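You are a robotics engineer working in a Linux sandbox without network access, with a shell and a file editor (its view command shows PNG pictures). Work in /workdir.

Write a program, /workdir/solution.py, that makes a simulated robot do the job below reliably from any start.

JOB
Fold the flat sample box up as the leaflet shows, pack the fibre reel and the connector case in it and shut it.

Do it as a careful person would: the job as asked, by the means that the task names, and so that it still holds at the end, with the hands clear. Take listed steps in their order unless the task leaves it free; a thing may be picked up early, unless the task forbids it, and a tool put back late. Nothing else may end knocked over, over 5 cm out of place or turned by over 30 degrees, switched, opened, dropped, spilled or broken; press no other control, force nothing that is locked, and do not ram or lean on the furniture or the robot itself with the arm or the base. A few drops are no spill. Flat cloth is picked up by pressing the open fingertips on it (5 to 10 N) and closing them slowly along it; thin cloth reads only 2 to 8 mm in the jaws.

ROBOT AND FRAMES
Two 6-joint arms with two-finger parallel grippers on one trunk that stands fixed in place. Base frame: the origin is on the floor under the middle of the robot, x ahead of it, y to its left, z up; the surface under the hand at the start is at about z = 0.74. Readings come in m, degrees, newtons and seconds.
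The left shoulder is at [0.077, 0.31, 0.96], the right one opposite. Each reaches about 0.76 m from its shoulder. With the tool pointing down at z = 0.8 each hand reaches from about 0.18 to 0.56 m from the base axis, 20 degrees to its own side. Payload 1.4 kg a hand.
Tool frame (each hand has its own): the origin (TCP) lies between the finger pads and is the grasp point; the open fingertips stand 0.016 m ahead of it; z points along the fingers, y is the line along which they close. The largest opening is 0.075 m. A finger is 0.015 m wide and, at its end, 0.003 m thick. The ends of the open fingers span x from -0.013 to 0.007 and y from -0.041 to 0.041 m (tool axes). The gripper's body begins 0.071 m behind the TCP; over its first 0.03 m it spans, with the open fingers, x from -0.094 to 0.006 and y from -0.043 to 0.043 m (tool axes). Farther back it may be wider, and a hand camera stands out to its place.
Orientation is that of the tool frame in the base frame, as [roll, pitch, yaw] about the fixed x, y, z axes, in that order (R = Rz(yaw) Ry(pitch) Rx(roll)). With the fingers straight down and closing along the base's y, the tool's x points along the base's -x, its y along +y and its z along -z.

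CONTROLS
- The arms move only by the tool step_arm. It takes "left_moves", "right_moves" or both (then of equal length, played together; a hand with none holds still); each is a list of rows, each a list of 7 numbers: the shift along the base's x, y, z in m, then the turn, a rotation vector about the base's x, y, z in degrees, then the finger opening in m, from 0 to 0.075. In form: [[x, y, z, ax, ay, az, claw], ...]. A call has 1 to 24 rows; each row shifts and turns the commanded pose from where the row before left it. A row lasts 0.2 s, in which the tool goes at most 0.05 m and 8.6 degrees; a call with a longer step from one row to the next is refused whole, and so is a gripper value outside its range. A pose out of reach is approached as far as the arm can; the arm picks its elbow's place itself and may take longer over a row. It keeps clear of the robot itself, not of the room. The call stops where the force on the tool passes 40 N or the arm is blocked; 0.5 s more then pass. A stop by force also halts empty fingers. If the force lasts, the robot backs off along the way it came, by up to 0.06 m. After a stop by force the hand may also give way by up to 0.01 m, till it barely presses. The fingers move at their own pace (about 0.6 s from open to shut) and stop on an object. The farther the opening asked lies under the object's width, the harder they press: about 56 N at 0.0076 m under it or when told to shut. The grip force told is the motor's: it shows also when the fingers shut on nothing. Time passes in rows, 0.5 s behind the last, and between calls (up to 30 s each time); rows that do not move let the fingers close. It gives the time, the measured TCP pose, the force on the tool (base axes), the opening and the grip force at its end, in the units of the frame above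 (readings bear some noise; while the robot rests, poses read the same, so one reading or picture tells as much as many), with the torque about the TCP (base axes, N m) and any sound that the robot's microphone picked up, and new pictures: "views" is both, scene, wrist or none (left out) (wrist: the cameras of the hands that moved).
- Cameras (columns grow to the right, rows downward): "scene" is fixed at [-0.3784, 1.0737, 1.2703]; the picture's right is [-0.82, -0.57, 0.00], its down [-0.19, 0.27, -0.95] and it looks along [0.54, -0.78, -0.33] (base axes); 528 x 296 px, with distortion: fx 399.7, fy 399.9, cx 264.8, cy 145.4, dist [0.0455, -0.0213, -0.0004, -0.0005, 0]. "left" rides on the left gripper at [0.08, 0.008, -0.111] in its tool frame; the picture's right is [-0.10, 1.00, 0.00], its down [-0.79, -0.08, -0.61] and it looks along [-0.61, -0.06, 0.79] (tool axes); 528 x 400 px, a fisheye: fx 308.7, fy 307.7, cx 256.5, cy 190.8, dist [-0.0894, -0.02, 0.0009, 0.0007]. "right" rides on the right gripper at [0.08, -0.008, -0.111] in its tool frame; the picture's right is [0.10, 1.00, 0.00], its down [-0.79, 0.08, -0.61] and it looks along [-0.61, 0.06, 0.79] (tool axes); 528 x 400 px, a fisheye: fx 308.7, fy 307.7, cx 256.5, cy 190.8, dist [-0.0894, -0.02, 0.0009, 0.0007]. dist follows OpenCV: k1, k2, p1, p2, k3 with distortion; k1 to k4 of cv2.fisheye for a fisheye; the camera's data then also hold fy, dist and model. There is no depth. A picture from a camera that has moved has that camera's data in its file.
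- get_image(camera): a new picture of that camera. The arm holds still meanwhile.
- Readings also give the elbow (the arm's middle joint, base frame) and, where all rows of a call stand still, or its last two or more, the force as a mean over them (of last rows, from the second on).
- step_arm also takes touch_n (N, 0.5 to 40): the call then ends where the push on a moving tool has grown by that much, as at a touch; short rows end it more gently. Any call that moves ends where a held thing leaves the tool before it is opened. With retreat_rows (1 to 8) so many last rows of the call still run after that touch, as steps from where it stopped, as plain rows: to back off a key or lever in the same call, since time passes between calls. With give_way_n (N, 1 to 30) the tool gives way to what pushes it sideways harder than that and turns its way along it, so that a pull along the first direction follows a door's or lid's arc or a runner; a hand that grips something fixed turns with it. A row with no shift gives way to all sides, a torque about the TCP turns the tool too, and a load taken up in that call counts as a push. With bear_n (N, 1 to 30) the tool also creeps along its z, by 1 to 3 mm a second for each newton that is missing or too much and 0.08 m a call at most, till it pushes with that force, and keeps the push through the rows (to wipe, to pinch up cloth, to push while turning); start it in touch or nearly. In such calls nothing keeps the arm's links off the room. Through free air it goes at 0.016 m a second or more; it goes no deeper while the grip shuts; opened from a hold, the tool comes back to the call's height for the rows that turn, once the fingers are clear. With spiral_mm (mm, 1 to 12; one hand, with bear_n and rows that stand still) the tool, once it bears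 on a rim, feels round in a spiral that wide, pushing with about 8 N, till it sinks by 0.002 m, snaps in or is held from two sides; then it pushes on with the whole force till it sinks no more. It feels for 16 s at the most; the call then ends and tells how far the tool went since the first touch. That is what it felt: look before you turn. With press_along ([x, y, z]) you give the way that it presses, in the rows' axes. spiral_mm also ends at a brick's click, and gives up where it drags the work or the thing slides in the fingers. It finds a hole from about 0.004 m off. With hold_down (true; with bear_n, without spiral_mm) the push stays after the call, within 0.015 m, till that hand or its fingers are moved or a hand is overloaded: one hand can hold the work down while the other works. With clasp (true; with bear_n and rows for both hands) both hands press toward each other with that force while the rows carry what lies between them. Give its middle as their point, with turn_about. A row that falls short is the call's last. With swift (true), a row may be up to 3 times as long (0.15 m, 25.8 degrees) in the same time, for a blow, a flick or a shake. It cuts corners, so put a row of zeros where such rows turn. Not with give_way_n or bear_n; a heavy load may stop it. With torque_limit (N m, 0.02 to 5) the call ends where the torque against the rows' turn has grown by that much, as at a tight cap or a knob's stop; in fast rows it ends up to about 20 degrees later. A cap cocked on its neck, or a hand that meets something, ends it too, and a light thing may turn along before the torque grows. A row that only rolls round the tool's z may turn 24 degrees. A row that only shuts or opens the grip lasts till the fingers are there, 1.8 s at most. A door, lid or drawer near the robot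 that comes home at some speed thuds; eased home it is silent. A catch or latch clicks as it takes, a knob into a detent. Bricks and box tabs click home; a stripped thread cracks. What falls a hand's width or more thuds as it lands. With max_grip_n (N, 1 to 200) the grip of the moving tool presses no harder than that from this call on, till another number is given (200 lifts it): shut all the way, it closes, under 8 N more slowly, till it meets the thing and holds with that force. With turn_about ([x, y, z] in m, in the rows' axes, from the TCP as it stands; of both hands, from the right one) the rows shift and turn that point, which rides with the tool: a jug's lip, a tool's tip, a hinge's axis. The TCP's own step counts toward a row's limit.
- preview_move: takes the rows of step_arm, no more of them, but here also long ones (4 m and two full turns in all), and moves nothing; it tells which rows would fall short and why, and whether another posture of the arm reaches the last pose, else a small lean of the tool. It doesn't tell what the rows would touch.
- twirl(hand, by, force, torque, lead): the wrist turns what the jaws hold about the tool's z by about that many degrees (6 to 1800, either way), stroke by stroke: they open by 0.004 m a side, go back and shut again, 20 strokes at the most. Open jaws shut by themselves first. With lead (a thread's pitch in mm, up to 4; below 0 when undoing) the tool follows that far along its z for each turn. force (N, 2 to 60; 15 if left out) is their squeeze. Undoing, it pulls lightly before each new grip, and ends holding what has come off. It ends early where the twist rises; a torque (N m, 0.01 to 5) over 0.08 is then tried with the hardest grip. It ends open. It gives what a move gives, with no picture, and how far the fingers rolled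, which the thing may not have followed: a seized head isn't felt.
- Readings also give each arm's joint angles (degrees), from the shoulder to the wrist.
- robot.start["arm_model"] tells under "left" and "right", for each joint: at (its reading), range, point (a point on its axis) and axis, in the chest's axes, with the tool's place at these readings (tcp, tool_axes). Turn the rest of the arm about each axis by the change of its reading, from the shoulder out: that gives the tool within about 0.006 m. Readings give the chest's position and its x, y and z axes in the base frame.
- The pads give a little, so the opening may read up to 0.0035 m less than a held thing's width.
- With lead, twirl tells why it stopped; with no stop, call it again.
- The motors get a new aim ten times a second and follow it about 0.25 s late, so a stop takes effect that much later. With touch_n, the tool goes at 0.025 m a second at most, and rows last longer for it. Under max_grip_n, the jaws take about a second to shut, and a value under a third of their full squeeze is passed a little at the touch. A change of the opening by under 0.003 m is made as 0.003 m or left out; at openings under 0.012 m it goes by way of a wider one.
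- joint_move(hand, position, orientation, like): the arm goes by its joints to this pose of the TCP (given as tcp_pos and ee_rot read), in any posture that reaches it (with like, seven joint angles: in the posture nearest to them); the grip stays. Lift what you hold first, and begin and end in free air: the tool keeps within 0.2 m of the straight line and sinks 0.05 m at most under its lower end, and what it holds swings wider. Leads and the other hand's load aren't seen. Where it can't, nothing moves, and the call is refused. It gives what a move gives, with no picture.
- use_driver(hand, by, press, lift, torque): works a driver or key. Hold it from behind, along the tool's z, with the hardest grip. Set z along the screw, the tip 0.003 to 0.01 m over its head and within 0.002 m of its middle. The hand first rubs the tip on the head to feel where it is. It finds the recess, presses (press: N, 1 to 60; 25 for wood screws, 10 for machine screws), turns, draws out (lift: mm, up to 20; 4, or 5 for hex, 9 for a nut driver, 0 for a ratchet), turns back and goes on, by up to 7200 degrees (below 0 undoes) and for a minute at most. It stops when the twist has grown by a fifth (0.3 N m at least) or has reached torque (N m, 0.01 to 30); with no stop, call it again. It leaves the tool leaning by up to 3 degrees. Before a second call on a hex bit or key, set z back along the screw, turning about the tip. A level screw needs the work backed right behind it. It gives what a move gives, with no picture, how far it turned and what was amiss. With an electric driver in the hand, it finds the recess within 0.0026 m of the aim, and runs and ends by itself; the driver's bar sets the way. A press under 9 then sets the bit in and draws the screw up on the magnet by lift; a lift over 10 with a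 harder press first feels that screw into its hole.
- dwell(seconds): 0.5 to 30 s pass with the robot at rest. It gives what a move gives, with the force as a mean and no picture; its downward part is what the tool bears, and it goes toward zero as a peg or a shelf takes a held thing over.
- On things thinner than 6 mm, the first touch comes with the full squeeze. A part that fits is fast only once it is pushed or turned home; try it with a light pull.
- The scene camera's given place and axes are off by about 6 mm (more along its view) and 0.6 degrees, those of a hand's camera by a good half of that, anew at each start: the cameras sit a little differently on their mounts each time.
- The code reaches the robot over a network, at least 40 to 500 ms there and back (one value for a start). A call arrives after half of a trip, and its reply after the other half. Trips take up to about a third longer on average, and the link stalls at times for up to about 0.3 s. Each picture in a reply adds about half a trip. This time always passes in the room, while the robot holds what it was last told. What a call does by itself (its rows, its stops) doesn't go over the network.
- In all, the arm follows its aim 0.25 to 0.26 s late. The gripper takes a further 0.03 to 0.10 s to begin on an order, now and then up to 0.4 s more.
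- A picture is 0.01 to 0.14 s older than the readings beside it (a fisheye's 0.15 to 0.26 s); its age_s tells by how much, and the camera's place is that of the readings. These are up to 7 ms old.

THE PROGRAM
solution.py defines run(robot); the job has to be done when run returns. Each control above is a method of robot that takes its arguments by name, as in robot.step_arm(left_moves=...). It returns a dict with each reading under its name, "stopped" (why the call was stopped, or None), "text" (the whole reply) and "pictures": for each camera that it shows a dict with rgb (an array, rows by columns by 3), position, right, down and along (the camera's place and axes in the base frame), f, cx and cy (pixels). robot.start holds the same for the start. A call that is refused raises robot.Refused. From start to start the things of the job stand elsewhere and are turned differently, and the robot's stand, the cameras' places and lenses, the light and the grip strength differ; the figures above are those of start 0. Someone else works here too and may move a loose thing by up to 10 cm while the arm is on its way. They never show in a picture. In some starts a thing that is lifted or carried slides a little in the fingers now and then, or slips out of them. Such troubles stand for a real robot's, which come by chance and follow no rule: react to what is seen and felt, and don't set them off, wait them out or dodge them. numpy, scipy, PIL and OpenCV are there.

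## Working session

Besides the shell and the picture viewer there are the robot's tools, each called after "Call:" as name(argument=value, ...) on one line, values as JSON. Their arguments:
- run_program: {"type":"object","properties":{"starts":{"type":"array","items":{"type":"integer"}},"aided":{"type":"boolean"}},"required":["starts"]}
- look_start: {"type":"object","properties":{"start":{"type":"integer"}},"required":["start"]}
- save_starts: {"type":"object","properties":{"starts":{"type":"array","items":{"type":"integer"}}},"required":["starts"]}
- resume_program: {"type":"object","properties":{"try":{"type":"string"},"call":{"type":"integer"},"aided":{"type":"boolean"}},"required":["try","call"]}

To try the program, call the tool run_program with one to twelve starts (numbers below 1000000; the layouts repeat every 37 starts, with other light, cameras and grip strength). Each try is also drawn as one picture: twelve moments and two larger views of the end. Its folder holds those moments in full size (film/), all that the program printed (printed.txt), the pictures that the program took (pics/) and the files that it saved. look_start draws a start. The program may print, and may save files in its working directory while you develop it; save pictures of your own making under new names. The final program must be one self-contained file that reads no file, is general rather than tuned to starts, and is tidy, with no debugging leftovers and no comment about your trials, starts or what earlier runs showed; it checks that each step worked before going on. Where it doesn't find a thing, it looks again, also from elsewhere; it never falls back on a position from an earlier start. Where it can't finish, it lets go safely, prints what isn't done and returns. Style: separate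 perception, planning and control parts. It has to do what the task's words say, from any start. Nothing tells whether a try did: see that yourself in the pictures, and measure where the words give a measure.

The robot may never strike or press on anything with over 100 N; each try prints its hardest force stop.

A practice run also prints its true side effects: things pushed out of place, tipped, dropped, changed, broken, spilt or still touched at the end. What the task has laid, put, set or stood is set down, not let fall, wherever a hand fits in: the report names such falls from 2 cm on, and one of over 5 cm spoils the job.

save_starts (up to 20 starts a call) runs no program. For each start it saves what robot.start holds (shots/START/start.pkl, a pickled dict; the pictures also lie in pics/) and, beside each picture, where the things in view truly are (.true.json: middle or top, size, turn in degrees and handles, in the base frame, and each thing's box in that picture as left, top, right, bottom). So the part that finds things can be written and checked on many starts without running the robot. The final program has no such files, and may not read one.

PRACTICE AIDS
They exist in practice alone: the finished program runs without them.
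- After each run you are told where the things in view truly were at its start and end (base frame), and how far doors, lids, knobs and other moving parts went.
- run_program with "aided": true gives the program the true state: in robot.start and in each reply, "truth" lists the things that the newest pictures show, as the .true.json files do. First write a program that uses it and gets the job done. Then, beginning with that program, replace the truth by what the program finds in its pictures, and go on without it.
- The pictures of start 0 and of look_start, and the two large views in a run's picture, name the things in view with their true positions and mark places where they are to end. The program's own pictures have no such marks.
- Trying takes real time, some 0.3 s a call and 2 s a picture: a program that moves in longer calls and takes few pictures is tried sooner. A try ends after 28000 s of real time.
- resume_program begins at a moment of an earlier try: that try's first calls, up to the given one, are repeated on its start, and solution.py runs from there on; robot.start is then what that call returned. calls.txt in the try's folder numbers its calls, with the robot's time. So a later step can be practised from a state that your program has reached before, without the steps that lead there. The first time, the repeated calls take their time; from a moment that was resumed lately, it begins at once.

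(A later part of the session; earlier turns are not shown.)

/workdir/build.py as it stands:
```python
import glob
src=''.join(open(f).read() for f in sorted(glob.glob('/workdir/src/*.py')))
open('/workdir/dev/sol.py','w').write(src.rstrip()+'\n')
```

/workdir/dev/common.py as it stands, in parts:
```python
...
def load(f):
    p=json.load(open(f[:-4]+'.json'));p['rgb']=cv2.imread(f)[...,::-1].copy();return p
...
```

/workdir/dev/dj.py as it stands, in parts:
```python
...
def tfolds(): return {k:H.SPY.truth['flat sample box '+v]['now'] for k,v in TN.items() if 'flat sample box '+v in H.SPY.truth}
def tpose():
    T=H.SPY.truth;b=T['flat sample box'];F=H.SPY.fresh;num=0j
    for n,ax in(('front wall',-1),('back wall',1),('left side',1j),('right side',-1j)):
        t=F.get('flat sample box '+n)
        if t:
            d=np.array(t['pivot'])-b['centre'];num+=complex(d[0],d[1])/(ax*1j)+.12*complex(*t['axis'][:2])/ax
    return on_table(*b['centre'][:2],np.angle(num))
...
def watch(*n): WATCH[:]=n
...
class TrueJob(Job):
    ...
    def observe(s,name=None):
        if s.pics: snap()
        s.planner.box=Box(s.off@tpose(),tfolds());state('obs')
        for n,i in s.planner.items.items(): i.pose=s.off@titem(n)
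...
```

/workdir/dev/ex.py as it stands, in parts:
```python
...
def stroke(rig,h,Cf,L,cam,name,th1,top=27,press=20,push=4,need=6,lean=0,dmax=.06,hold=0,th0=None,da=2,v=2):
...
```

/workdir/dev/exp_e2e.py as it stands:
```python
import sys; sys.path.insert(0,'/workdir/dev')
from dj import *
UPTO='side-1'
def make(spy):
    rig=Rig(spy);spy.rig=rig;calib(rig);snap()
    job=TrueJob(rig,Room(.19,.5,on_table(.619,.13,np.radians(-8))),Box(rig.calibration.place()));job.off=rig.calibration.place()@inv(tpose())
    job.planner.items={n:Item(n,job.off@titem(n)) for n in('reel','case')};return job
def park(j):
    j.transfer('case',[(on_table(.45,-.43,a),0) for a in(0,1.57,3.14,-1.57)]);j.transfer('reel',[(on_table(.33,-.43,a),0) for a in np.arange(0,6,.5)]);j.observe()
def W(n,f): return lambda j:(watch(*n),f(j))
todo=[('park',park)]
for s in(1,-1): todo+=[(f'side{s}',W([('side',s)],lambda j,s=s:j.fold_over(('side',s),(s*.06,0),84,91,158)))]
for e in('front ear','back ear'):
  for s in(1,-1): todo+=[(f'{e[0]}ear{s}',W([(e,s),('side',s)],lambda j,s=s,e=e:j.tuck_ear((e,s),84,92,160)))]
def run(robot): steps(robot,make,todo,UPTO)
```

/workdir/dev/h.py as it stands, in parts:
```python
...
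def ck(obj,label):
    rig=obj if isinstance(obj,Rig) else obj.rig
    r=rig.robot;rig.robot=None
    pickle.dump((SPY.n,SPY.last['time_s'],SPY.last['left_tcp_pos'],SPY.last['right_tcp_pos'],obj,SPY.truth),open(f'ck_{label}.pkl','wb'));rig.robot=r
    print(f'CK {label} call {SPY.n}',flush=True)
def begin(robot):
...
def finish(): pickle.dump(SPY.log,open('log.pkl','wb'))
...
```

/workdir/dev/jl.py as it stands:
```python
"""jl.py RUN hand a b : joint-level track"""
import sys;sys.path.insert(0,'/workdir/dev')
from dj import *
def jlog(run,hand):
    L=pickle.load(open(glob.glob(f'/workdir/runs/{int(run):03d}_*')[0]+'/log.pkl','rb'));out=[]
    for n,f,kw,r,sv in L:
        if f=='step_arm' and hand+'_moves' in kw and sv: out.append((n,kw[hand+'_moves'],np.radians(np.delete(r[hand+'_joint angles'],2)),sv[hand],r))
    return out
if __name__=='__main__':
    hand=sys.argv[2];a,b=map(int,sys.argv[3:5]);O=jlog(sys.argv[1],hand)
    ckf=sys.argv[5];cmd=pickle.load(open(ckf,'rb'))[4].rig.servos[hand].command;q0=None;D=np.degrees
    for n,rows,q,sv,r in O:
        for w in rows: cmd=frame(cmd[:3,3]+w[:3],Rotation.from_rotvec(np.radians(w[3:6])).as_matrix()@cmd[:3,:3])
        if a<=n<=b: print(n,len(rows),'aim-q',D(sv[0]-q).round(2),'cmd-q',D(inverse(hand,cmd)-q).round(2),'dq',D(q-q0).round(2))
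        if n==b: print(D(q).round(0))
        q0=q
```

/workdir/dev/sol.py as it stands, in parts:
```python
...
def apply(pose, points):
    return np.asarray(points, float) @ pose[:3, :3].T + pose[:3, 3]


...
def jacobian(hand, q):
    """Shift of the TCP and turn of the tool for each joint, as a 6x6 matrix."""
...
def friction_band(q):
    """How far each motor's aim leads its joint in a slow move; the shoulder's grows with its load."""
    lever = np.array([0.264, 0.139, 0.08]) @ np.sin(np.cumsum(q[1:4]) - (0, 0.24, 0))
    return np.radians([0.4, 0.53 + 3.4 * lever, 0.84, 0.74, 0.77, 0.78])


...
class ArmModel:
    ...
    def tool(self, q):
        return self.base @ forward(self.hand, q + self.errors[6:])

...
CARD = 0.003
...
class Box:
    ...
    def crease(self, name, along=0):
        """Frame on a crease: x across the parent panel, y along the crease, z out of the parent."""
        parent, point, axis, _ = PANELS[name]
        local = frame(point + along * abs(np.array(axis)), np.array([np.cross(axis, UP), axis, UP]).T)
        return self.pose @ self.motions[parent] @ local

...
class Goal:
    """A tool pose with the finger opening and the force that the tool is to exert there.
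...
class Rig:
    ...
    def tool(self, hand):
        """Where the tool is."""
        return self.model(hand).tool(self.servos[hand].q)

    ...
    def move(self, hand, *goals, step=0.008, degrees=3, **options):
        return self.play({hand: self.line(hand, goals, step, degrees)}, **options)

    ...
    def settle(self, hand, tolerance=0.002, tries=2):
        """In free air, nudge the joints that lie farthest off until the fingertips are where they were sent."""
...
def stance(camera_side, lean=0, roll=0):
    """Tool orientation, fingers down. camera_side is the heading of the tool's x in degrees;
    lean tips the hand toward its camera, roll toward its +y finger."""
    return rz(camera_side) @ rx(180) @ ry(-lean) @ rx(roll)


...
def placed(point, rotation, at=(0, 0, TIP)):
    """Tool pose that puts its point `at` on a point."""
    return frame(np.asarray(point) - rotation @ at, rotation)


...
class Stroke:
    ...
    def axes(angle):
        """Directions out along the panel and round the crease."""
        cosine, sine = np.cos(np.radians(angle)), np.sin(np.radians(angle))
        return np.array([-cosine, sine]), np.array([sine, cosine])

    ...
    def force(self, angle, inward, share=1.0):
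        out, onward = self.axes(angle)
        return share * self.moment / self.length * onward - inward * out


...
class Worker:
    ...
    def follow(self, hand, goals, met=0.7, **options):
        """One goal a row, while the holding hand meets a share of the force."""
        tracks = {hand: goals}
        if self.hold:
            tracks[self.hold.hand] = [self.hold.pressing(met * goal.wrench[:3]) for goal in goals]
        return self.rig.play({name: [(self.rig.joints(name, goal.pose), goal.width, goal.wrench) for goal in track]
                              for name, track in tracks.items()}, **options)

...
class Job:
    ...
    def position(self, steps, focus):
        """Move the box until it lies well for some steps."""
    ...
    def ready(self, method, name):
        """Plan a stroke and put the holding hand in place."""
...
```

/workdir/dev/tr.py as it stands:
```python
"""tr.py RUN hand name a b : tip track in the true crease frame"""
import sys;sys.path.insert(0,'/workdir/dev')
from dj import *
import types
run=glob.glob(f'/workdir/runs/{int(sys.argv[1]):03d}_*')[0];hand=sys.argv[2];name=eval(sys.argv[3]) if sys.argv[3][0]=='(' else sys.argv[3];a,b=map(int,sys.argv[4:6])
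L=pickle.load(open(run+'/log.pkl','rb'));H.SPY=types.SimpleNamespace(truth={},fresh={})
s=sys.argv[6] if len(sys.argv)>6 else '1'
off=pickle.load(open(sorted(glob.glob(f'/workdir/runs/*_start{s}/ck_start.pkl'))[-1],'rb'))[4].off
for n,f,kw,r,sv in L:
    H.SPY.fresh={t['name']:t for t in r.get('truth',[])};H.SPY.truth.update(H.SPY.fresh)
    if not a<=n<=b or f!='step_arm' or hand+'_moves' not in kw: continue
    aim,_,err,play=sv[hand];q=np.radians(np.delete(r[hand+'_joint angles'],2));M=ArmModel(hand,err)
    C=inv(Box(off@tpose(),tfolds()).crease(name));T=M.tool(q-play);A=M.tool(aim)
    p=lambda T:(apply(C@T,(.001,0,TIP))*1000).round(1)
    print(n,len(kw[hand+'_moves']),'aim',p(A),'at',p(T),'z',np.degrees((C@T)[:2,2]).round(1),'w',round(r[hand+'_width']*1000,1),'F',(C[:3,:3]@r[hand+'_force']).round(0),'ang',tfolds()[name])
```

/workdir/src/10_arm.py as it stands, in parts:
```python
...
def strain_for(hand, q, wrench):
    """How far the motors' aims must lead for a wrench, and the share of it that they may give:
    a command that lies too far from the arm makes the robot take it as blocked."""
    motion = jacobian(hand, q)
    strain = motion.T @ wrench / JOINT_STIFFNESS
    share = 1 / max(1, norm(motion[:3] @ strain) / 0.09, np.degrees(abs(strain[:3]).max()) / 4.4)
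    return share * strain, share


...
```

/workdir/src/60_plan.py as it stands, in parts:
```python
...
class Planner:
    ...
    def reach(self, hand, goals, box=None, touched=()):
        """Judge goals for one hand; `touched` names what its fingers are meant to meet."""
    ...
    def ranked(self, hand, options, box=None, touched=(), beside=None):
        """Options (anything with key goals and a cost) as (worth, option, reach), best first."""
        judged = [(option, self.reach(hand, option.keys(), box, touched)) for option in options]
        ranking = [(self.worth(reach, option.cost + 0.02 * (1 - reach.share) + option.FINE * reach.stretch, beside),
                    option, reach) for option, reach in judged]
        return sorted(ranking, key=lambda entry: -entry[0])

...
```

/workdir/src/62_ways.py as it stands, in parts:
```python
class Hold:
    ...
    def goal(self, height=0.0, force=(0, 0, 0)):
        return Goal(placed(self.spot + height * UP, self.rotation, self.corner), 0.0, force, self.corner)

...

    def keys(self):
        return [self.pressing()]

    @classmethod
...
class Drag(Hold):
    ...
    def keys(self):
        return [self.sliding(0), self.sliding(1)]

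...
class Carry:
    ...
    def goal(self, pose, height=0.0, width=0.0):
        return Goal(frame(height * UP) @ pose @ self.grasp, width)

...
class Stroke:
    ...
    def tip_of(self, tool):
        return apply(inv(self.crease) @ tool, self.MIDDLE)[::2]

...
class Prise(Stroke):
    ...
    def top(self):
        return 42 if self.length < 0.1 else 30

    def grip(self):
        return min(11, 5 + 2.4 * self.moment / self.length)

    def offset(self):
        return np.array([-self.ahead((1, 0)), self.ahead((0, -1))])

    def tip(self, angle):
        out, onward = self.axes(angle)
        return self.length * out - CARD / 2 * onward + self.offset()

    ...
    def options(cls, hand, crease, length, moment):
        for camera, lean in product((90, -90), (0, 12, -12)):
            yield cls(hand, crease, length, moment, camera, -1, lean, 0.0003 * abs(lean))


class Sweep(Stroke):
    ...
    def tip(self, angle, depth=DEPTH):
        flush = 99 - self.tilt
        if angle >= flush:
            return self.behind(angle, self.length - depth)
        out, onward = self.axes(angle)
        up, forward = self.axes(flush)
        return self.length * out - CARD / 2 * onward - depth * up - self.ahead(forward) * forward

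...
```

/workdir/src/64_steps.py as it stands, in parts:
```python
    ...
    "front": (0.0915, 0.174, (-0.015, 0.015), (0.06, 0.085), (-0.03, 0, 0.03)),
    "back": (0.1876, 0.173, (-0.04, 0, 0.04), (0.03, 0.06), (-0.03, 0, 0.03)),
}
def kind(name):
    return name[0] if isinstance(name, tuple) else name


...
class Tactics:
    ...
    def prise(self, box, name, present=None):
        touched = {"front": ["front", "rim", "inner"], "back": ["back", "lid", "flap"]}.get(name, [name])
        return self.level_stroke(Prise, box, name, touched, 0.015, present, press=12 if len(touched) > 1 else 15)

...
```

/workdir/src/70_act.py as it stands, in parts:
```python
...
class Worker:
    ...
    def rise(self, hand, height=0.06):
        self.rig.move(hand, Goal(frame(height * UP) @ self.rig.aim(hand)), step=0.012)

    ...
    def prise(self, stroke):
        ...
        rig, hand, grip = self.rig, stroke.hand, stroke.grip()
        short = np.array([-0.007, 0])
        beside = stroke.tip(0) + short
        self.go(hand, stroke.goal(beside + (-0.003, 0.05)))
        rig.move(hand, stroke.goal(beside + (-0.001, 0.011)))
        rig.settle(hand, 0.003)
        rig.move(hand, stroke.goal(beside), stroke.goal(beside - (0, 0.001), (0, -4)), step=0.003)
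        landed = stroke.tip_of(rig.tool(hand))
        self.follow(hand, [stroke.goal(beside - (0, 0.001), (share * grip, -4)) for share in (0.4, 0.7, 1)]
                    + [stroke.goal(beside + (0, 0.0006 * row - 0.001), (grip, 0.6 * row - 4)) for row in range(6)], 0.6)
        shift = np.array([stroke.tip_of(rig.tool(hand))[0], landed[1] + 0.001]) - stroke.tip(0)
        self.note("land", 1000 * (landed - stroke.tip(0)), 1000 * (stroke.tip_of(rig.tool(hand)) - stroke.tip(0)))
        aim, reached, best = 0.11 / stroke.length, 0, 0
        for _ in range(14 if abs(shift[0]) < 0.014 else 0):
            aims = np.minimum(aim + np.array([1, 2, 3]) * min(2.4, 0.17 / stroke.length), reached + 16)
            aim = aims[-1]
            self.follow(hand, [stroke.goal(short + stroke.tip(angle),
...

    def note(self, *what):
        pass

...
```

Call:
resume_program(try="040_start1", call=51, aided=true)

```text
start 1: the program ran to its end; ended at 211 s after 47 calls; force stops 0; side effects: sample box is still touched; picture: runs/044_start1/film.png
truly, at the start (base frame, m): flat sample box middle [0.434, 0.067, 0.741], turned -3.0 degrees; fibre reel middle [0.481, -0.137, 0.753], turned -35.0 degrees; flat sample box inside top [0.435, 0.068, 0.743], turned -3.0 degrees; connector case middle [0.465, -0.249, 0.752], turned 51.0 degrees; flat sample box left side middle [0.326, 0.072, 0.741], turned to 0.0 degrees (shut 90.0, open 0.0); flat sample box left back ear middle [0.332, 0.17, 0.741], turned to 0.0 degrees (shut 90.0, open 0.0); flat sample box back wall middle [0.44, 0.165, 0.741], turned to -0.0 degrees (shut 90.0, open 0.0); flat sample box left front ear middle [0.321, -0.028, 0.741], turned to -0.0 degrees (shut 90.0, open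 0.0); flat sample box left lid wing middle [0.347, 0.266, 0.741], turned to 0.0 degrees (shut 90.0, open 0.0); flat sample box front wall middle [0.429, -0.032, 0.741], turned to -0.0 degrees (shut 90.0, open 0.0); flat sample box lid middle [0.445, 0.258, 0.741], turned to 0.0 degrees (shut 90.0, open 0.0); flat sample box wall top middle [0.428, -0.056, 0.741], turned to -0.0 degrees (shut 90.0, open 0.0); flat sample box inner wall middle [0.427, -0.081, 0.741], turned to 0.0 degrees (shut 90.0, open 0.0); flat sample box right side middle [0.542, 0.061, 0.741], turned to 0.0 degrees (shut 90.0, open 0.0); flat sample box right back ear middle [0.547, 0.158, 0.741], turned to 0.0 degrees (shut 90.0, open 0.0); flat sample box lid flap middle [0.449, 0.346, 0.741], turned to 0.0 degrees (shut 90.0, open 0.0)
truly, at the end (base frame, m): flat sample box middle [0.377, 0.155, 0.741], turned -7.0 degrees; fibre reel middle [0.34, -0.428, 0.753], turned 0.0 degrees; flat sample box inside top [0.378, 0.157, 0.743], turned -7.0 degrees; connector case middle [0.282, -0.385, 0.752], turned 0.0 degrees; flat sample box front wall middle [0.366, 0.057, 0.742], turned to 0.0 degrees (shut 90.0, open 0.0); flat sample box wall top middle [0.363, 0.033, 0.742], turned to -0.0 degrees (shut 90.0, open 0.0); flat sample box right side middle [0.485, 0.142, 0.742], turned to 0.0 degrees (shut 90.0, open 0.0); flat sample box inner wall middle [0.36, 0.008, 0.742], turned to -0.0 degrees (shut 90.0, open 0.0); flat sample box right front ear middle [0.473, 0.043, 0.742], turned to 0.1 degrees (shut 90.0, open 0.0); flat sample box left front ear middle [0.258, 0.068, 0.742], turned to 0.0 degrees (shut 90.0, open 0.0); flat sample box left side middle [0.27, 0.168, 0.742], turned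 to 0.0 degrees (shut 90.0, open 0.0); flat sample box right back ear middle [0.496, 0.239, 0.742], turned to 0.1 degrees (shut 90.0, open 0.0); flat sample box back wall middle [0.389, 0.253, 0.742], turned to 0.0 degrees (shut 90.0, open 0.0); flat sample box left back ear middle [0.282, 0.265, 0.742], turned to 0.0 degrees (shut 90.0, open 0.0); leaflet middle [0.741, 0.079, 0.873], turned -106.0 degrees; flat sample box right lid wing middle [0.498, 0.336, 0.742], turned to 0.0 degrees (shut 90.0, open 0.0)
truly, parts that move: flat sample box left side turns from 90 (shut) to 0 (open) degrees: 0 at the start, 0 to 0 on the way, 0 at the end; flat sample box left back ear turns from 90 (shut) to 0 (open) degrees: 0 at the start, 0 to 0 on the way, 0 at the end; flat sample box back wall turns from 90 (shut) to 0 (open) degrees: -0 at the start, -0 to -0 on the way, 0 at the end; flat sample box left front ear turns from 90 (shut) to 0 (open) degrees: -0 at the start, -0 to -0 on the way, 0 at the end; flat sample box left lid wing turns from 90 (shut) to 0 (open) degrees: 0 at the start, 0 to 0 on the way, 0 at the end; flat sample box front wall turns from 90 (shut) to 0 (open) degrees: -0 at the start, -0 to -0 on the way, 0 at the end; flat sample box lid turns from 90 (shut) to 0 (open) degrees: 0 at the start, 0 to 0 on the way, -0 at the end; flat sample box wall top turns from 90 (shut) to 0 (open) degrees: -0 at the start, -0 to -0 on the way, -0 at the end
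resumed 040_start1/ck_park.pkl

position 8 Drag:l@[0.42 0.12]z[ 0. -0.] | 
[56] obs [0.385 0.159] -6.9 tilt 0 
plan ('side', 1) 11 Prise:l(90,-1,0)@[0.45 0.11] Hold:r@[0.37 0.12]z[0.5 0.5] | 
land [-4.8  0.4] [6.  1.1] | 10,6,-1=6 | 17,172,-12=0 | 
[69] obs [0.379 0.158] -6.4 tilt 0 
plan ('side', 1) 13 Prise:l(90,-1,0)@[0.45 0.11] Hold:r@[0.36 0.12]z[0.5 0.5] | 
land [-6.1  0. ] [2.3 1. ] | 10,8,-0=7 | 17,171,-19=0 | 
[79] obs [0.378 0.156] -6.4 tilt 0 
plan ('side', 1) 13 Prise:l(90,-1,0)@[0.45 0.11] Hold:r@[0.36 0.12]z[0.5 0.5] | 
land [-5.7  0.3] [2.6 0.6] | 10,6,-0=6 | 17,11,-1=11 | 24,172,-5=0 | 
[89] obs [0.378 0.156] -6.5 tilt 0 
plan ('side', 1) 13 Prise:l(90,-1,0)@[0.45 0.11] Hold:r@[0.36 0.12]z[0.5 0.5] | 
land [-6.1  0.4] [2.5 1. ] | 10,6,-0=6 | 17,173,-9=0 | 
[98] obs [0.377 0.155] -6.8 tilt 0 Traceback (most recent call last):
  File "solution.py", line 12, in <lambda>
    for s in(1,-1): todo+=[(f'side{s}',W([('side',s)],lambda j,s=s:j.fold_over(('side',s),(s*.06,0),84,91,158)))]
                                                                   ~~~~~~~~~~~^^^^^^^^^^^^^^^^^^^^^^^^^^^^^^^^
  File "/workdir/dev/sol.py", line 1761, in fold_over
    self.ajar(name, 12)
    ~~~~~~~~~^^^^^^^^^^
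  File "/workdir/dev/sol.py", line 1756, in ajar
    raise Trouble(f"the {kind(name)} cannot be lifted")
sol.Trouble: the side cannot be lifted
```

```bash
cd /workdir; cat runs/033_start1/printed.txt | grep felt | cut -c1-520; python3 dev/tr.py 44 left "('side',1)" 81 87; python3 dev/jl.py 44 left 82 87 runs/040_start1/ck_park.pkl
```

```text
felt [5.5 1.  8.6] [-0.9 -1.5 -6.7] pin p=1 pre=4 down=4 land [-38.6   2. ] pre 0.0(35.8,0.7) 0.0(35.8,0.8) 0.0(35.7,1.0) | 0.1(35.6,1.0) 1.7(35.3,1.3) 5.9(35.3,1.3) 6.8(34.9,1.7) 10.1(34.7,1.7) 10.4(34.7,1.6) 10.6(34.7,2.0) 10.8(34.7,2.0) 11.1(34.6,1.9) 11.6(34.2,2.1) 14.5(34.8,1.7) rest 0.0
felt [7.2 0.7 8.6] [-2.4 -1.3 -8. ] pin p=1 pre=6 down=5 land [-39.    1.7] pre 0.0(34.6,1.0) 0.0(34.6,0.9) 0.0(34.5,1.2) | 0.1(34.4,1.5) 0.3(34.4,1.8) 1.0(34.0,1.9) 4.5(34.1,2.0) 6.9(34.0,2.0) 7.6(33.6,2.2) 9.1(34.5,1.9) 10.8(34.3,2.2) 11.5(34.3,2.3) 12.5(34.1,2.4) rest 0.0
felt [8.3 0.7 5.6] [-3.9 -1.2 -9. ] pin p=-12 pre=8 down=7 land [-37.7   2.7] pre -0.0(33.4,2.0) 0.0(33.2,1.9) 0.0(32.7,2.0) | 0.1(33.0,2.3) 1.3(32.7,2.3) 1.8(32.7,2.8) 3.3(32.6,2.7) 6.1(32.6,3.1) 6.9(33.3,3.3) 8.7(33.4,3.2) 10.0(33.4,3.0) 10.6(33.1,3.1) 12.3(33.1,3.4) rest 0.0
felt [8.8 1.  5.8] [-4.2 -1.  -9.3] pin p=1 pre=8 down=6 land [-39.2   1.7] pre -0.0(34.5,0.8) 0.0(34.6,0.8) 0.1(34.4,1.2) | 0.2(34.4,1.3) 1.7(34.3,1.8) 4.5(34.2,1.8) 6.8(33.8,2.0) 8.6(33.8,2.1) 11.8(33.6,2.1) 12.1(34.3,2.0) 12.2(34.4,2.3) 13.3(34.3,2.2) rest 0.0
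felt [11.3  0.9  0.6] [ -6.3  -0.9 -10.6] pin p=1 pre=11 down=7 land [-37.9   1.6] pre -0.0(33.0,1.2) 0.0(33.0,1.1) 0.0(33.0,1.5) | 0.1(33.0,1.4) 0.3(32.9,1.9) 3.5(33.0,1.9) 8.1(32.7,2.1) 8.8(32.5,2.1) 11.0(32.5,2.2) 11.3(32.4,2.1) 11.7(32.2,2.6) 12.2(33.0,2.5) 12.5(32.9,2.3) 15.2(33.0,2.6) 16.1(32.9,2.7) 18.4(32.7,2.7) 20.2(32.5,2.6) 26.8(32.7,2.7) 28.2(32.7,2.8) 30.1(32.7,2.4) 33.3(32.8,2.9) 36.9(33.2,2.6) 37.4(32.9,2.8) 37.7(32.9,2.7) 38.1(33.0,2.6) 43.9(33.4,2.7) rest 19.8
81 8 aim [-54.3  44.2   9.6] at [-53.8  44.7   8. ] z [-1.2 -0.5] w 0.0 F [-1. -0.  4.] ang 0.0
82 8 aim [-53.3  44.2  -2.4] at [-52.2  44.4  -1.2] z [-1.  -0.7] w 0.0 F [ 8. -3.  9.] ang 0.0
83 9 aim [-53.1  44.8   0.6] at [-41.7  46.6   0.5] z [ 1.3 -0.6] w 0.0 F [-9.  0. -3.] ang 0.0
84 3 aim [-52.6  45.    5.9] at [-43.5  43.7   4.9] z [ 1.1 -0.8] w 0.0 F [-8. -0. -5.] ang 6.0
85 3 aim [-51.7  46.   11.2] at [-42.1  45.2   7.7] z [ 1.  -0.8] w 0.0 F [-18.   1.  -4.] ang 10.8
86 3 aim [-49.9  44.8  16.3] at [35.7 36.2  8.1] z [16.4 -3.9] w 0.0 F [-7.  2. -2.] ang 0.0
87 8 aim [-3.9 44.9 54.3] at [-15.7  40.3  66. ] z [-3.9 -0.8] w 0.0 F [ 5. -1. -1.] ang 0.0
82 8 aim-q [-0.38  0.11  0.03 -0.37 -0.82 -0.36] cmd-q [ 0.06  2.71  2.   -0.66  1.12  0.48] dq [ 0.   0.9  0.5 -1.1  0.1 -0.1]
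83 9 aim-q [-0.59 -0.13  0.12 -2.43 -0.22 -0.46] cmd-q [ 0.93 -0.42  2.95 12.46 -1.66 -2.06] dq [ 0.2 -0.1 -0.2  2.5 -0.6  0.1]
84 3 aim-q [-0.49 -0.08  0.17 -2.43 -0.12 -0.46] cmd-q [ 1.16 -1.4   2.38 13.59 -2.48 -2.27] dq [-0.1 -0.7 -0.1  0.7 -0.1  0. ]
85 3 aim-q [-0.57 -0.18 -0.2  -1.85 -0.12 -0.44] cmd-q [ 1.1  -1.3   3.56 13.92 -2.2  -2.15] dq [ 0.1 -0.7  0.6  0.   0.   0. ]
86 3 aim-q [ -1.63  -0.89  -2.32 -14.93   0.88   0.9 ] cmd-q [ 0.   -1.81  1.51  0.57 -0.9  -0.75] dq [ 1.1 -0.2  2.6 13.5 -1.  -1.3]
87 8 aim-q [ 0.36  1.52  0.45  0.59 -1.31  0.39] cmd-q [-0.42 -0.54  0.05  1.45 -0.65 -0.68] dq [ -0.6 -15.7  12.2 -17.2   2.2   1.9]
[ 20.  39.  88.  47.  89. 102.]
```

```bash
cd /workdir; cat > solution.py <<'E'
import sys; sys.path.insert(0,'/workdir/dev')
from dj import *
def run(robot):
    spy,j,label=begin(robot);rig=j.rig;w=j.worker;name=('side',1);watch(name)
    try:
        j.position([(j.tactics.prise,name),(j.tactics.sweep,name)],(.06,0));s=j.ready(j.tactics.prise,name);ck(j,'held');hand=s.hand;v=rig.servos[hand]
        al=apply(inv(j.box.crease(name,0)),s.crease[:3,3])[1]*np.sign(PANELS[name][2][1])
        for tag,tilt,width,P,top in(('D',6,.04,5,30),('D',6,.04,7,30),('D',6,.04,10,42),('D',4,.06,10,42)):
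            s.crease=Box(j.off@tpose()).crease(name,al);R=ry(-tilt)@stance(s.camera,0);s.rotation=lambda a:R
            sg=np.sign(R[0,1]);c=np.array([.001,sg*.003 if not width else -sg*width/2,TIP]);up=.006*np.sin(np.radians(max(tilt,0)))*(1 if not width else .5)
            E=np.array([-s.length,-CARD/2+up])
            def G(t,f=(0,0)): return Goal(s.crease@placed((t[0],0,t[1]),R,c),width,s.crease[:3,:3]@(f[0],0,f[1]),c)
            def N():
                t=apply(inv(Box(j.off@tpose()).crease(name,al))@rig.tool(hand),c)[::2];a=tfolds()[name];o,n=s.axes(a)
                F=s.crease[:3,:3].T@np.linalg.lstsq(jacobian(hand,v.q)[:3,[0,1,3,4]].T/JOINT_STIFFNESS[[0,1,3,4],None],(v.strain-v.band[:,0]-v.drag*(friction_band(v.q)+GEAR_PLAY))[[0,1,3,4]],rcond=None)[0]
                print(f'{t@o*1000:.1f},{t@n*1000:.1f}={a:.0f} F{-F[::2]@o:.1f},{F[::2]@n:.1f}',end=' | ');return t,a
            b=E-(.007,0);print('\n',tag,P,end=' ')
            w.go(hand,G(b+(-.002,.02)));rig.move(hand,G(b+(0,.009)),step=.004);rig.settle(hand,.003)
            rig.move(hand,G(b),G(b-(0,.001),(0,-4)),step=.003)
            w.follow(hand,[G(b-(0,.001),(f*(P+1),-4)) for f in(.4,.7,1)]+[G(b+(0,-.001+u*.0006),(P+1,-4+u*.6)) for u in range(8)],.6);t,a=N();A=4
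            for k in range(22):
                rows=[]
                for u in(1,2):
                    A+=1.6;o,n=s.axes(A);rows.append(G(b+s.length*(o+(1,0)),s.force(a+2,P+1,min(1,A/12))))
                w.follow(hand,rows);t,a=N()
                if a>top or norm(t)<.035 or t@s.axes(a)[1]>.006: break
            w.follow(hand,[G(b+(0,.006+t[1]*.7),(P/2,0)),G(b+(0,.006+t[1]*.7)),G(b+(-.002,.02)),G(b+(-.002,.025))]);print('rest',tfolds()[name])
            if a>20: break
    except BaseException: traceback.print_exc(limit=-3,file=sys.stdout)
    finally: finish()
E
```

```text
(no output)
```

Call:
resume_program(try="044_start1", call=51, aided=true)

```text
start 1: the program ran to its end; ended at 216 s after 58 calls; force stops 0; side effects: sample box is still touched; picture: runs/045_start1/film.png
truly, at the start (base frame, m): flat sample box middle [0.434, 0.067, 0.741], turned -3.0 degrees; fibre reel middle [0.481, -0.137, 0.753], turned -35.0 degrees; flat sample box inside top [0.435, 0.068, 0.743], turned -3.0 degrees; connector case middle [0.465, -0.249, 0.752], turned 51.0 degrees; flat sample box left side middle [0.326, 0.072, 0.741], turned to 0.0 degrees (shut 90.0, open 0.0); flat sample box left back ear middle [0.332, 0.17, 0.741], turned to 0.0 degrees (shut 90.0, open 0.0); flat sample box back wall middle [0.44, 0.165, 0.741], turned to -0.0 degrees (shut 90.0, open 0.0); flat sample box left front ear middle [0.321, -0.028, 0.741], turned to -0.0 degrees (shut 90.0, open 0.0); flat sample box left lid wing middle [0.347, 0.266, 0.741], turned to 0.0 degrees (shut 90.0, open 0.0); flat sample box front wall middle [0.429, -0.032, 0.741], turned to -0.0 degrees (shut 90.0, open 0.0); flat sample box lid middle [0.445, 0.258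, 0.741], turned to 0.0 degrees (shut 90.0, open 0.0); flat sample box wall top middle [0.428, -0.056, 0.741], turned to -0.0 degrees (shut 90.0, open 0.0); flat sample box inner wall middle [0.427, -0.081, 0.741], turned to 0.0 degrees (shut 90.0, open 0.0); flat sample box right side middle [0.542, 0.061, 0.741], turned to 0.0 degrees (shut 90.0, open 0.0); flat sample box right back ear middle [0.547, 0.158, 0.741], turned to 0.0 degrees (shut 90.0, open 0.0); flat sample box lid flap middle [0.449, 0.346, 0.741], turned to 0.0 degrees (shut 90.0, open 0.0)
truly, at the end (base frame, m): flat sample box middle [0.373, 0.157, 0.741], turned -5.0 degrees; fibre reel middle [0.34, -0.428, 0.753], turned 0.0 degrees; flat sample box inside top [0.373, 0.159, 0.743], turned -5.0 degrees; connector case middle [0.282, -0.385, 0.752], turned 0.0 degrees; flat sample box front wall middle [0.365, 0.059, 0.742], turned to 0.0 degrees (shut 90.0, open 0.0); flat sample box right side middle [0.481, 0.148, 0.741], turned to -0.0 degrees (shut 90.0, open 0.0); flat sample box wall top middle [0.363, 0.034, 0.742], turned to -0.0 degrees (shut 90.0, open 0.0); flat sample box right front ear middle [0.472, 0.048, 0.742], turned to 0.0 degrees (shut 90.0, open 0.0); flat sample box inner wall middle [0.361, 0.01, 0.742], turned to -0.0 degrees (shut 90.0, open 0.0); flat sample box left front ear middle [0.257, 0.066, 0.742], turned to 0.2 degrees (shut 90.0, open 0.0); flat sample box left side middle [0.265, 0.166, 0.742], turned to 0.0 degrees (shut 90.0, open 0.0); flat sample box right back ear middle [0.489, 0.245, 0.742], turned to 0.0 degrees (shut 90.0, open 0.0); flat sample box back wall middle [0.381, 0.255, 0.741], turned to -0.0 degrees (shut 90.0, open 0.0); flat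 sample box left back ear middle [0.274, 0.263, 0.742], turned to 0.0 degrees (shut 90.0, open 0.0); flat sample box right lid wing middle [0.487, 0.342, 0.742], turned to 0.0 degrees (shut 90.0, open 0.0); flat sample box lid middle [0.389, 0.348, 0.741], turned to 0.0 degrees (shut 90.0, open 0.0)
truly, parts that move: flat sample box left side turns from 90 (shut) to 0 (open) degrees: 0 at the start, 0 to 0 on the way, 0 at the end; flat sample box left back ear turns from 90 (shut) to 0 (open) degrees: 0 at the start, 0 to 0 on the way, 0 at the end; flat sample box back wall turns from 90 (shut) to 0 (open) degrees: -0 at the start, -0 to -0 on the way, -0 at the end; flat sample box left front ear turns from 90 (shut) to 0 (open) degrees: -0 at the start, -0 to 0.2 on the way, 0.2 at the end; flat sample box left lid wing turns from 90 (shut) to 0 (open) degrees: 0 at the start, 0 to 0 on the way, 0 at the end; flat sample box front wall turns from 90 (shut) to 0 (open) degrees: -0 at the start, -0 to -0 on the way, 0 at the end; flat sample box lid turns from 90 (shut) to 0 (open) degrees: 0 at the start, 0 to 0 on the way, 0 at the end; flat sample box wall top turns from 90 (shut) to 0 (open) degrees: -0 at the start, -0 to -0 on the way, -0 at the end
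resumed 040_start1/ck_park.pkl

position 8 Drag:l@[0.42 0.12]z[ 0. -0.] | 
[56] obs [0.385 0.16 ] -5.2 tilt 0 
plan ('side', 1) 11 Prise:l(90,-1,0)@[0.45 0.11] Hold:r@[0.37 0.12]z[0.5 0.5] | CK held call 60

 D 5 42.8,0.7=0 F4.8,-0.5 | 43.0,1.0=2 F4.7,1.1 | 42.9,1.2=6 F4.7,1.6 | 42.8,1.3=7 F4.9,1.9 | 42.6,1.5=9 F5.1,1.9 | 42.6,1.7=9 F5.1,2.6 | 3.0,12.8=-0 F0.2,-0.4 | rest -0.0

 D 7 41.9,0.5=0 F7.3,-0.2 | 42.1,0.6=8 F7.4,0.1 | 42.4,1.0=7 F8.1,-0.3 | 42.0,1.8=6 F8.0,0.6 | 41.8,1.8=6 F7.8,1.8 | 41.9,2.0=7 F7.5,2.9 | -11.7,9.4=0 F1.5,-0.3 | rest 0.1

 D 10 40.4,0.4=0 F10.3,-0.5 | 40.5,0.4=5 F10.5,0.8 | 40.0,0.4=6 F10.5,1.3 | 40.0,0.6=10 F10.9,1.5 | 40.6,0.2=10 F10.7,2.0 | 40.6,0.7=10 F10.6,2.9 | -8.5,8.4=0 F5.8,-1.7 | rest 0.0

 D 10 40.7,0.1=1 F9.8,-0.7 | 40.1,-0.3=2 F9.9,1.1 | 40.0,-0.1=6 F10.1,2.0 | 39.8,0.1=7 F10.0,2.4 | 39.8,0.3=8 F9.9,3.0 | 39.7,0.3=9 F9.9,3.6 | 39.7,0.5=10 F9.7,4.5 | 39.8,0.9=13 F9.6,4.6 | -40.7,8.8=0 F0.9,-0.9 | rest -0.0
```

```bash
cd /workdir; python3 dev/tr.py 45 left "('side',1)" 99 108;  python3 dev/jl.py 45 left 99 108 runs/040_start1/ck_park.pkl; python3 - <<'E'
import pickle,numpy as np
np.set_printoptions(suppress=True,linewidth=200,precision=1)
L=pickle.load(open('/workdir/runs/033_start1/log.pkl','rb'))
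for e in L[-27:]:
    n,f,kw,r=e[:4]
    a=[t['now'] for t in r.get('truth',[]) if t['name'].endswith('lid flap')]
    if f=='step_arm': print(n,a,np.array(r['left_force']),end=' ; ')
print(r['left_tcp_pos'],r['left_joint angles'])
E
```

```text
99 7 aim [-20.1  45.   -0.2] at [-18.   42.1   0.9] z [ 4.2 -0.7] w 59.8 F [ 1. -1.  8.] ang 0.0
100 11 aim [-21.   45.1   4. ] at [-9.8 43.8  6.1] z [ 6.2 -0.5] w 60.8 F [-7. -1. -3.] ang 1.2
101 2 aim [-20.7  45.1   6.2] at [-10.2  41.7   4.3] z [ 6.3 -0.9] w 60.8 F [-13.  -0.  -4.] ang 1.9
102 2 aim [-20.3  45.    8.6] at [-10.1  41.7   6.9] z [ 6.2 -0.9] w 60.8 F [-16.   1.  -4.] ang 5.5
103 2 aim [-19.8  45.2  10.9] at [-9.7 41.8  8. ] z [ 6.2 -0.9] w 60.8 F [-16.   1.  -4.] ang 6.8
104 2 aim [-19.1  45.2  13.2] at [-9.5 41.7  9.4] z [ 6.1 -0.9] w 60.8 F [-17.   2.  -4.] ang 8.3
105 2 aim [-18.4  45.   15.5] at [-9.2 41.5  9.8] z [ 6.1 -0.9] w 60.8 F [-17.   2.  -4.] ang 9.2
106 2 aim [-17.5  45.   17.7] at [-9.3 41.6 10.9] z [ 6.  -0.9] w 60.8 F [-16.   1.  -5.] ang 10.5
107 2 aim [-16.5  45.   19.9] at [-8.8 41.1 13.3] z [ 5.9 -0.9] w 60.8 F [-17.   2.  -5.] ang 13.3
108 2 aim [-16.3  44.1  22. ] at [67.8 31.5 20. ] z [20.9 -4.3] w 60.1 F [-5.  1. -2.] ang 0.0
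99 7 aim-q [-0.12  0.34 -0.49 -0.26 -0.8  -0.32] cmd-q [ 0.33  2.73  1.73 -0.72  1.33  0.67] dq [ 0.   1.3  0.  -0.5  0.2  0. ]
100 11 aim-q [-0.33  0.26 -0.34 -2.23 -0.1  -0.12] cmd-q [ 1.31 -0.7   2.32 12.98 -1.8  -1.91] dq [ 0.2 -0.4 -0.3  2.6 -0.7 -0.2]
101 2 aim-q [-0.33 -0.05 -0.29 -2.16 -0.1  -0.12] cmd-q [ 1.42 -1.2   2.81 13.33 -2.06 -1.92] dq [0.  0.  0.  0.2 0.  0. ]
102 2 aim-q [-0.32  0.01 -0.34 -2.07 -0.1  -0.11] cmd-q [ 1.47 -1.3   3.19 13.66 -2.27 -1.97] dq [ 0.  -0.4  0.1  0.2  0.   0. ]
103 2 aim-q [-0.31 -0.16 -0.34 -1.9  -0.1  -0.1 ] cmd-q [ 1.47 -1.36  3.73 13.72 -2.15 -1.92] dq [ 0.  -0.2  0.1  0.1  0.   0. ]
104 2 aim-q [-0.29 -0.24 -0.4  -1.66 -0.1  -0.08] cmd-q [ 1.47 -1.39  3.69 13.9  -2.08 -1.88] dq [ 0.  -0.3  0.2  0.   0.   0. ]
105 2 aim-q [-0.27 -0.54 -0.31 -1.45 -0.11 -0.06] cmd-q [ 1.48 -1.62  3.81 14.04 -2.   -1.83] dq [ 0.  -0.1  0.1  0.   0.   0. ]
106 2 aim-q [-0.24 -0.76 -0.18 -1.26 -0.11 -0.03] cmd-q [ 1.5  -1.81  3.96 14.2  -1.97 -1.79] dq [ 0.  -0.2  0.1  0.   0.   0. ]
107 2 aim-q [-0.21 -0.7  -0.2  -1.2  -0.21 -0.  ] cmd-q [ 1.52 -1.69  3.95 14.2  -2.01 -1.74] dq [ 0.  -0.5  0.3  0.1  0.1  0. ]
108 2 aim-q [ -1.48  -0.86  -2.58 -14.57   0.99   1.23] cmd-q [ 0.24 -1.71  1.62  0.66 -0.67 -0.45] dq [ 1.3 -0.3  2.7 13.5 -1.2 -1.2]
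[ 21.  50.  83.  66.  86. 102.]
165 [0.1] [ 2.  11.5 -2.2] ; 166 [0.3] [ 0.8 12.3 -3.7] ; 167 [3.5] [ 0.2 13.  -3.8] ; 168 [8.1] [ 1.5 13.2 -5.1] ; 169 [8.8] [-1.2 11.8 -5. ] ; 170 [11.0] [-1.3 12.3 -4.8] ; 171 [11.3] [-1.2 12.8 -5.4] ; 172 [11.7] [-2.  12.1 -4.7] ; 173 [12.2] [ 0.8 12.2 -5.2] ; 174 [12.5] [ 0.6 13.5 -6. ] ; 175 [15.2] [ 1.1 12.9 -6.3] ; 176 [16.1] [ 0.3 12.8 -5.6] ; 177 [18.4] [ 0.  13.1 -4.5] ; 178 [20.2] [-0.2 13.1 -4. ] ; 179 [26.8] [ 0.2 12.2 -3.1] ; 180 [28.2] [ 1.2 12.  -2. ] ; 181 [30.1] [ 1.7 12.9 -2.3] ; 182 [33.3] [ 2.5 12.3 -2.1] ; 183 [36.9] [-1.4 11.2 -1.1] ; 184 [37.4] [-0.9 11.3 -0.5] ; 185 [37.7] [-0.4 12.1 -0.5] ; 186 [38.1] [ 0.6 11.2 -0.6] ; 187 [43.9] [ 2.2 10.9 -0.4] ; 188 [19.8] [-1.6 -0.5  2.8] ; Traceback (most recent call last):
  File "<stdin>", line 8, in <module>
KeyError: 'left_tcp_pos'
```

```bash
cd /workdir
python3 - <<'E'
p='src/70_act.py';s=open(p).read()
a=s.index('        self.follow(hand, [stroke.goal(beside - (0, 0.001), (share * grip');b=s.index('    def note(self')
new='''        push = min(grip, 10)
        self.follow(hand, [stroke.goal(beside - (0, 0.001), (share * push, -4)) for share in (0.4, 0.7, 1)]
                    + [stroke.goal(beside + (0, 0.0006 * row - 0.001), (push, 0.6 * row - 4)) for row in range(6)], 0.6)
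        shift = np.array([stroke.tip_of(rig.tool(hand))[0], landed[1] + 0.001]) - stroke.tip(0)
        self.note("land", 1000 * (landed - stroke.tip(0)), 1000 * (stroke.tip_of(rig.tool(hand)) - stroke.tip(0)))
        aim, reached, best, level = 0.11 / stroke.length, 0, 0, shift * (1, 0)
        for _ in range(14 if abs(shift[0]) < 0.014 else 0):
            aims = np.minimum(aim + np.array([1, 2, 3]) * min(2.2, 0.17 / stroke.length), reached + 14)
            aim = aims[-1]
            squeeze = np.interp(reached, (20, 35), (grip, 0.75 * grip))
            self.follow(hand, [stroke.goal(level + stroke.tip(angle),
                                           stroke.force(reached + 3, squeeze, 1.4 * min(1, angle / 18)))
                               for angle in aims], 0.6)
            x, z = stroke.tip_of(rig.tool(hand)) - shift - stroke.offset()
            reached = np.degrees(np.arctan2(z, -x) + CARD / 2 / stroke.length)
            self.note("prise", aim, reached, 1000 * (np.hypot(x, z) - stroke.length))
            if np.hypot(x, z) < 0.8 * stroke.length or reached > aim + 20:
                break
            best = max(best, reached)
            if reached > stroke.top() - 2:
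                break
        self.follow(hand, [stroke.goal(level + stroke.tip(best), stroke.force(best, grip / 2, 0.7)),
                           stroke.goal(level + stroke.tip(0.8 * best) + (-0.002, 0.002)),
                           stroke.goal(level + stroke.tip(0.6 * best) + (-0.007, 0.005)),
                           stroke.goal(level + stroke.tip(0.6 * best) + (-0.011, 0.012))])
        self.rise(hand, 0.045)
        return best

'''
s=s[:a]+new+s[b:]
open(p,'w').write(s)
p='src/62_ways.py';s=open(p).read()
s=s.replace("return min(11, 5 + 2.4 * self.moment / self.length)","return min(15, 3 + 4.6 * self.moment / self.length)")
s=s.replace("product((90, -90), (0, 12, -12)):\n            yield cls(hand, crease, length, moment, camera, -1, lean, 0.0003 * abs(lean))","product((90, -90), (0, 14, -14, 26, -26)):\n            yield cls(hand, crease, length, moment, camera, 1, lean, 0.0001 * abs(lean))")
s=s.replace('''    def keys(self):
        return [self.goal(self.tip(0) - (0.012, 0))] + [
            self.goal(self.tip(angle), self.force(angle, self.grip())) for angle in (0, self.top())]''','''    def keys(self):
        return [self.goal(self.tip(0) - (0.012, 0)), self.goal(self.tip(14), self.force(14, self.grip(), 2)),
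                self.goal(self.tip(self.top()), self.force(self.top(), 0.75 * self.grip(), 1.4))]''')
open(p,'w').write(s)
p='src/10_arm.py';s=open(p).read()
s=s.replace("/ 0.09, np","/ 0.104, np")
open(p,'w').write(s)
p='src/60_plan.py';s=open(p).read()
s=s.replace("0.02 * (1 - reach.share)","0.03 * (1 - reach.share)")
open(p,'w').write(s)
E
python3 build.py; cp dev/exp_e2e.py solution.py
```

```text
(no output)
```

Call:
resume_program(try="040_start1", call=51, aided=true)

```text
start 1: the program ran to its end; ended at 218 s after 48 calls; force stops 0; side effects: sample box is still touched; picture: runs/046_start1/film.png
truly, at the start (base frame, m): flat sample box middle [0.434, 0.067, 0.741], turned -3.0 degrees; fibre reel middle [0.481, -0.137, 0.753], turned -35.0 degrees; flat sample box inside top [0.435, 0.068, 0.743], turned -3.0 degrees; connector case middle [0.465, -0.249, 0.752], turned 51.0 degrees; flat sample box left side middle [0.326, 0.072, 0.741], turned to 0.0 degrees (shut 90.0, open 0.0); flat sample box left back ear middle [0.332, 0.17, 0.741], turned to 0.0 degrees (shut 90.0, open 0.0); flat sample box back wall middle [0.44, 0.165, 0.741], turned to -0.0 degrees (shut 90.0, open 0.0); flat sample box left front ear middle [0.321, -0.028, 0.741], turned to -0.0 degrees (shut 90.0, open 0.0); flat sample box left lid wing middle [0.347, 0.266, 0.741], turned to 0.0 degrees (shut 90.0, open 0.0); flat sample box front wall middle [0.429, -0.032, 0.741], turned to -0.0 degrees (shut 90.0, open 0.0); flat sample box lid middle [0.445, 0.258, 0.741], turned to 0.0 degrees (shut 90.0, open 0.0); flat sample box wall top middle [0.428, -0.056, 0.741], turned to -0.0 degrees (shut 90.0, open 0.0); flat sample box inner wall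 middle [0.427, -0.081, 0.741], turned to 0.0 degrees (shut 90.0, open 0.0); flat sample box right side middle [0.542, 0.061, 0.741], turned to 0.0 degrees (shut 90.0, open 0.0); flat sample box right back ear middle [0.547, 0.158, 0.741], turned to 0.0 degrees (shut 90.0, open 0.0); flat sample box lid flap middle [0.449, 0.346, 0.741], turned to 0.0 degrees (shut 90.0, open 0.0)
truly, at the end (base frame, m): flat sample box middle [0.319, 0.072, 0.741], turned 18.0 degrees; fibre reel middle [0.34, -0.428, 0.753], turned 0.0 degrees; flat sample box inside top [0.318, 0.074, 0.743], turned 18.0 degrees; connector case middle [0.282, -0.385, 0.752], turned 0.0 degrees; flat sample box right side middle [0.422, 0.106, 0.741], turned to -0.0 degrees (shut 90.0, open 0.0); flat sample box front wall middle [0.349, -0.021, 0.742], turned to 0.1 degrees (shut 90.0, open 0.0); flat sample box right back ear middle [0.392, 0.198, 0.742], turned to 0.4 degrees (shut 90.0, open 0.0); flat sample box back wall middle [0.289, 0.166, 0.742], turned to 0.0 degrees (shut 90.0, open 0.0); flat sample box wall top middle [0.356, -0.045, 0.742], turned to -0.0 degrees (shut 90.0, open 0.0); flat sample box left side middle [0.216, 0.039, 0.742], turned to 0.1 degrees (shut 90.0, open 0.0); flat sample box right front ear middle [0.452, 0.01, 0.742], turned to 0.3 degrees (shut 90.0, open 0.0); flat sample box inner wall middle [0.364, -0.068, 0.742], turned to -0.0 degrees (shut 90.0, open 0.0); flat sample box left front ear middle [0.247, -0.056, 0.742], turned to 0.2 degrees (shut 90.0, open 0.0); flat sample box left back ear middle [0.186, 0.132, 0.742], turned to 0.1 degrees (shut 90.0, open 0.0); flat sample box right lid wing middle [0.353, 0.287, 0.742], turned to 0.0 degrees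 (shut 90.0, open 0.0); flat sample box lid middle [0.26, 0.255, 0.742], turned to -0.0 degrees (shut 90.0, open 0.0)
truly, parts that move: flat sample box left side turns from 90 (shut) to 0 (open) degrees: 0 at the start, 0 to 0.1 on the way, 0.1 at the end; flat sample box left back ear turns from 90 (shut) to 0 (open) degrees: 0 at the start, 0 to 0.1 on the way, 0.1 at the end; flat sample box back wall turns from 90 (shut) to 0 (open) degrees: -0 at the start, -0 to -0 on the way, 0 at the end; flat sample box left front ear turns from 90 (shut) to 0 (open) degrees: -0 at the start, -0 to 0.3 on the way, 0.2 at the end; flat sample box left lid wing turns from 90 (shut) to 0 (open) degrees: 0 at the start, 0 to 0 on the way, 0 at the end; flat sample box front wall turns from 90 (shut) to 0 (open) degrees: -0 at the start, -0 to 0.2 on the way, 0.1 at the end; flat sample box lid turns from 90 (shut) to 0 (open) degrees: 0 at the start, 0 to 0 on the way, -0 at the end; flat sample box wall top turns from 90 (shut) to 0 (open) degrees: -0 at the start, -0 to -0 on the way, -0 at the end
resumed 040_start1/ck_park.pkl

position 12 Drag:l@[0.42 0.12]z[ 0. -0.] | 
[56] obs [0.354 0.099] -5.1 tilt 0 
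plan ('side', 1) 12 Prise:l(90,1,-26)@[0.42 0.05] Hold:r@[0.36 0.06]z[0.5 0.5] | 
land [-6.1  1.4] [5.  3.2] | 9,179,9=0 | 
[68] obs [0.35  0.089] -4.6 tilt 0 
plan ('side', 1) 13 Prise:l(90,1,-26)@[0.42 0.04] Hold:r@[0.36 0.05]z[0.2 0.6] | 
land [-5.4  1.1] [5.  3.2] | 9,5,-17=0 | 
[80] obs [0.324 0.086] 0.6 tilt 0 
plan ('side', 1) 6 Prise:l(90,1,-26)@[0.4  0.09] Hold:r@[0.36 0.04]z[0.2 0.6] | 
land [-6.4  1.5] [4.1 2.7] | 9,179,5=0 | 
[88] obs [0.323 0.075] 11.0 tilt 0 
plan ('side', 1) 3 Prise:l(90,1,-26)@[0.39 0.14] Hold:r@[0.31 0.08]z[-0.2  0.6] | 
land [-4.1  1.2] [5.3 1.6] | 9,173,-30=0 | 
[99] obs [0.319 0.072] 18.0 tilt 0 Traceback (most recent call last):
  File "solution.py", line 12, in <lambda>
    for s in(1,-1): todo+=[(f'side{s}',W([('side',s)],lambda j,s=s:j.fold_over(('side',s),(s*.06,0),84,91,158)))]
                                                                   ~~~~~~~~~~~^^^^^^^^^^^^^^^^^^^^^^^^^^^^^^^^
  File "/workdir/dev/sol.py", line 1764, in fold_over
    self.ajar(name, 12)
    ~~~~~~~~~^^^^^^^^^^
  File "/workdir/dev/sol.py", line 1759, in ajar
    raise Trouble(f"the {kind(name)} cannot be lifted")
sol.Trouble: the side cannot be lifted
```

```bash
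cd /workdir; python3 - <<'E'
p='src/62_ways.py';s=open(p).read()
s=s.replace("return min(15, 3 + 4.6 * self.moment / self.length)","return min(10, 2.5 + 4.2 * self.moment / self.length)")
s=s.replace("product((90, -90), (0, 14, -14, 26, -26)):\n            yield cls(hand, crease, length, moment, camera, 1, lean, 0.0001 * abs(lean))","product((90, -90), (0, 10, -10)):\n            yield cls(hand, crease, length, moment, camera, -1, lean, 0.0005 * abs(lean))")
open(p,'w').write(s)
p='src/64_steps.py';s=open(p).read()
s=s.replace('''    "back": (0.1876''','''    "lid": (0.178, 0.164, (-0.04, 0, 0.04), (0.02,), (-0.04, 0, 0.04)),
    "front ear": (0.056, 0.038, (-0.005,), (0.11, 0.135), (-0.05, 0.05)),
    "back": (0.221''')
s=s.replace('''"back": ["back", "lid", "flap"]}.get''','''"back": ["back", "lid", "flap"], "lid": ["lid", "flap"]}.get''')
open(p,'w').write(s)
E
python3 build.py; cat > solution.py <<'E'
import sys; sys.path.insert(0,'/workdir/dev')
from dj import *
def run(robot):
    spy,j,label=begin(robot);rig=j.rig;w=j.worker
    try:
        for name,foc,ww in((('front ear',1),(.05,-.07),[('front ear',1),('side',1)]),('front',(0,-.08),['front','rim','inner']),('lid',(0,.18),['back','lid','flap'])):
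            watch(*ww)
            j.position([(j.tactics.prise,name)],foc);w.prise(j.ready(j.tactics.prise,name));j.observe();print();ck(j,kind(name).replace(' ',''))
    except BaseException: traceback.print_exc(limit=-3,file=sys.stdout)
    finally: finish()
E
```

```text
(no output)
```

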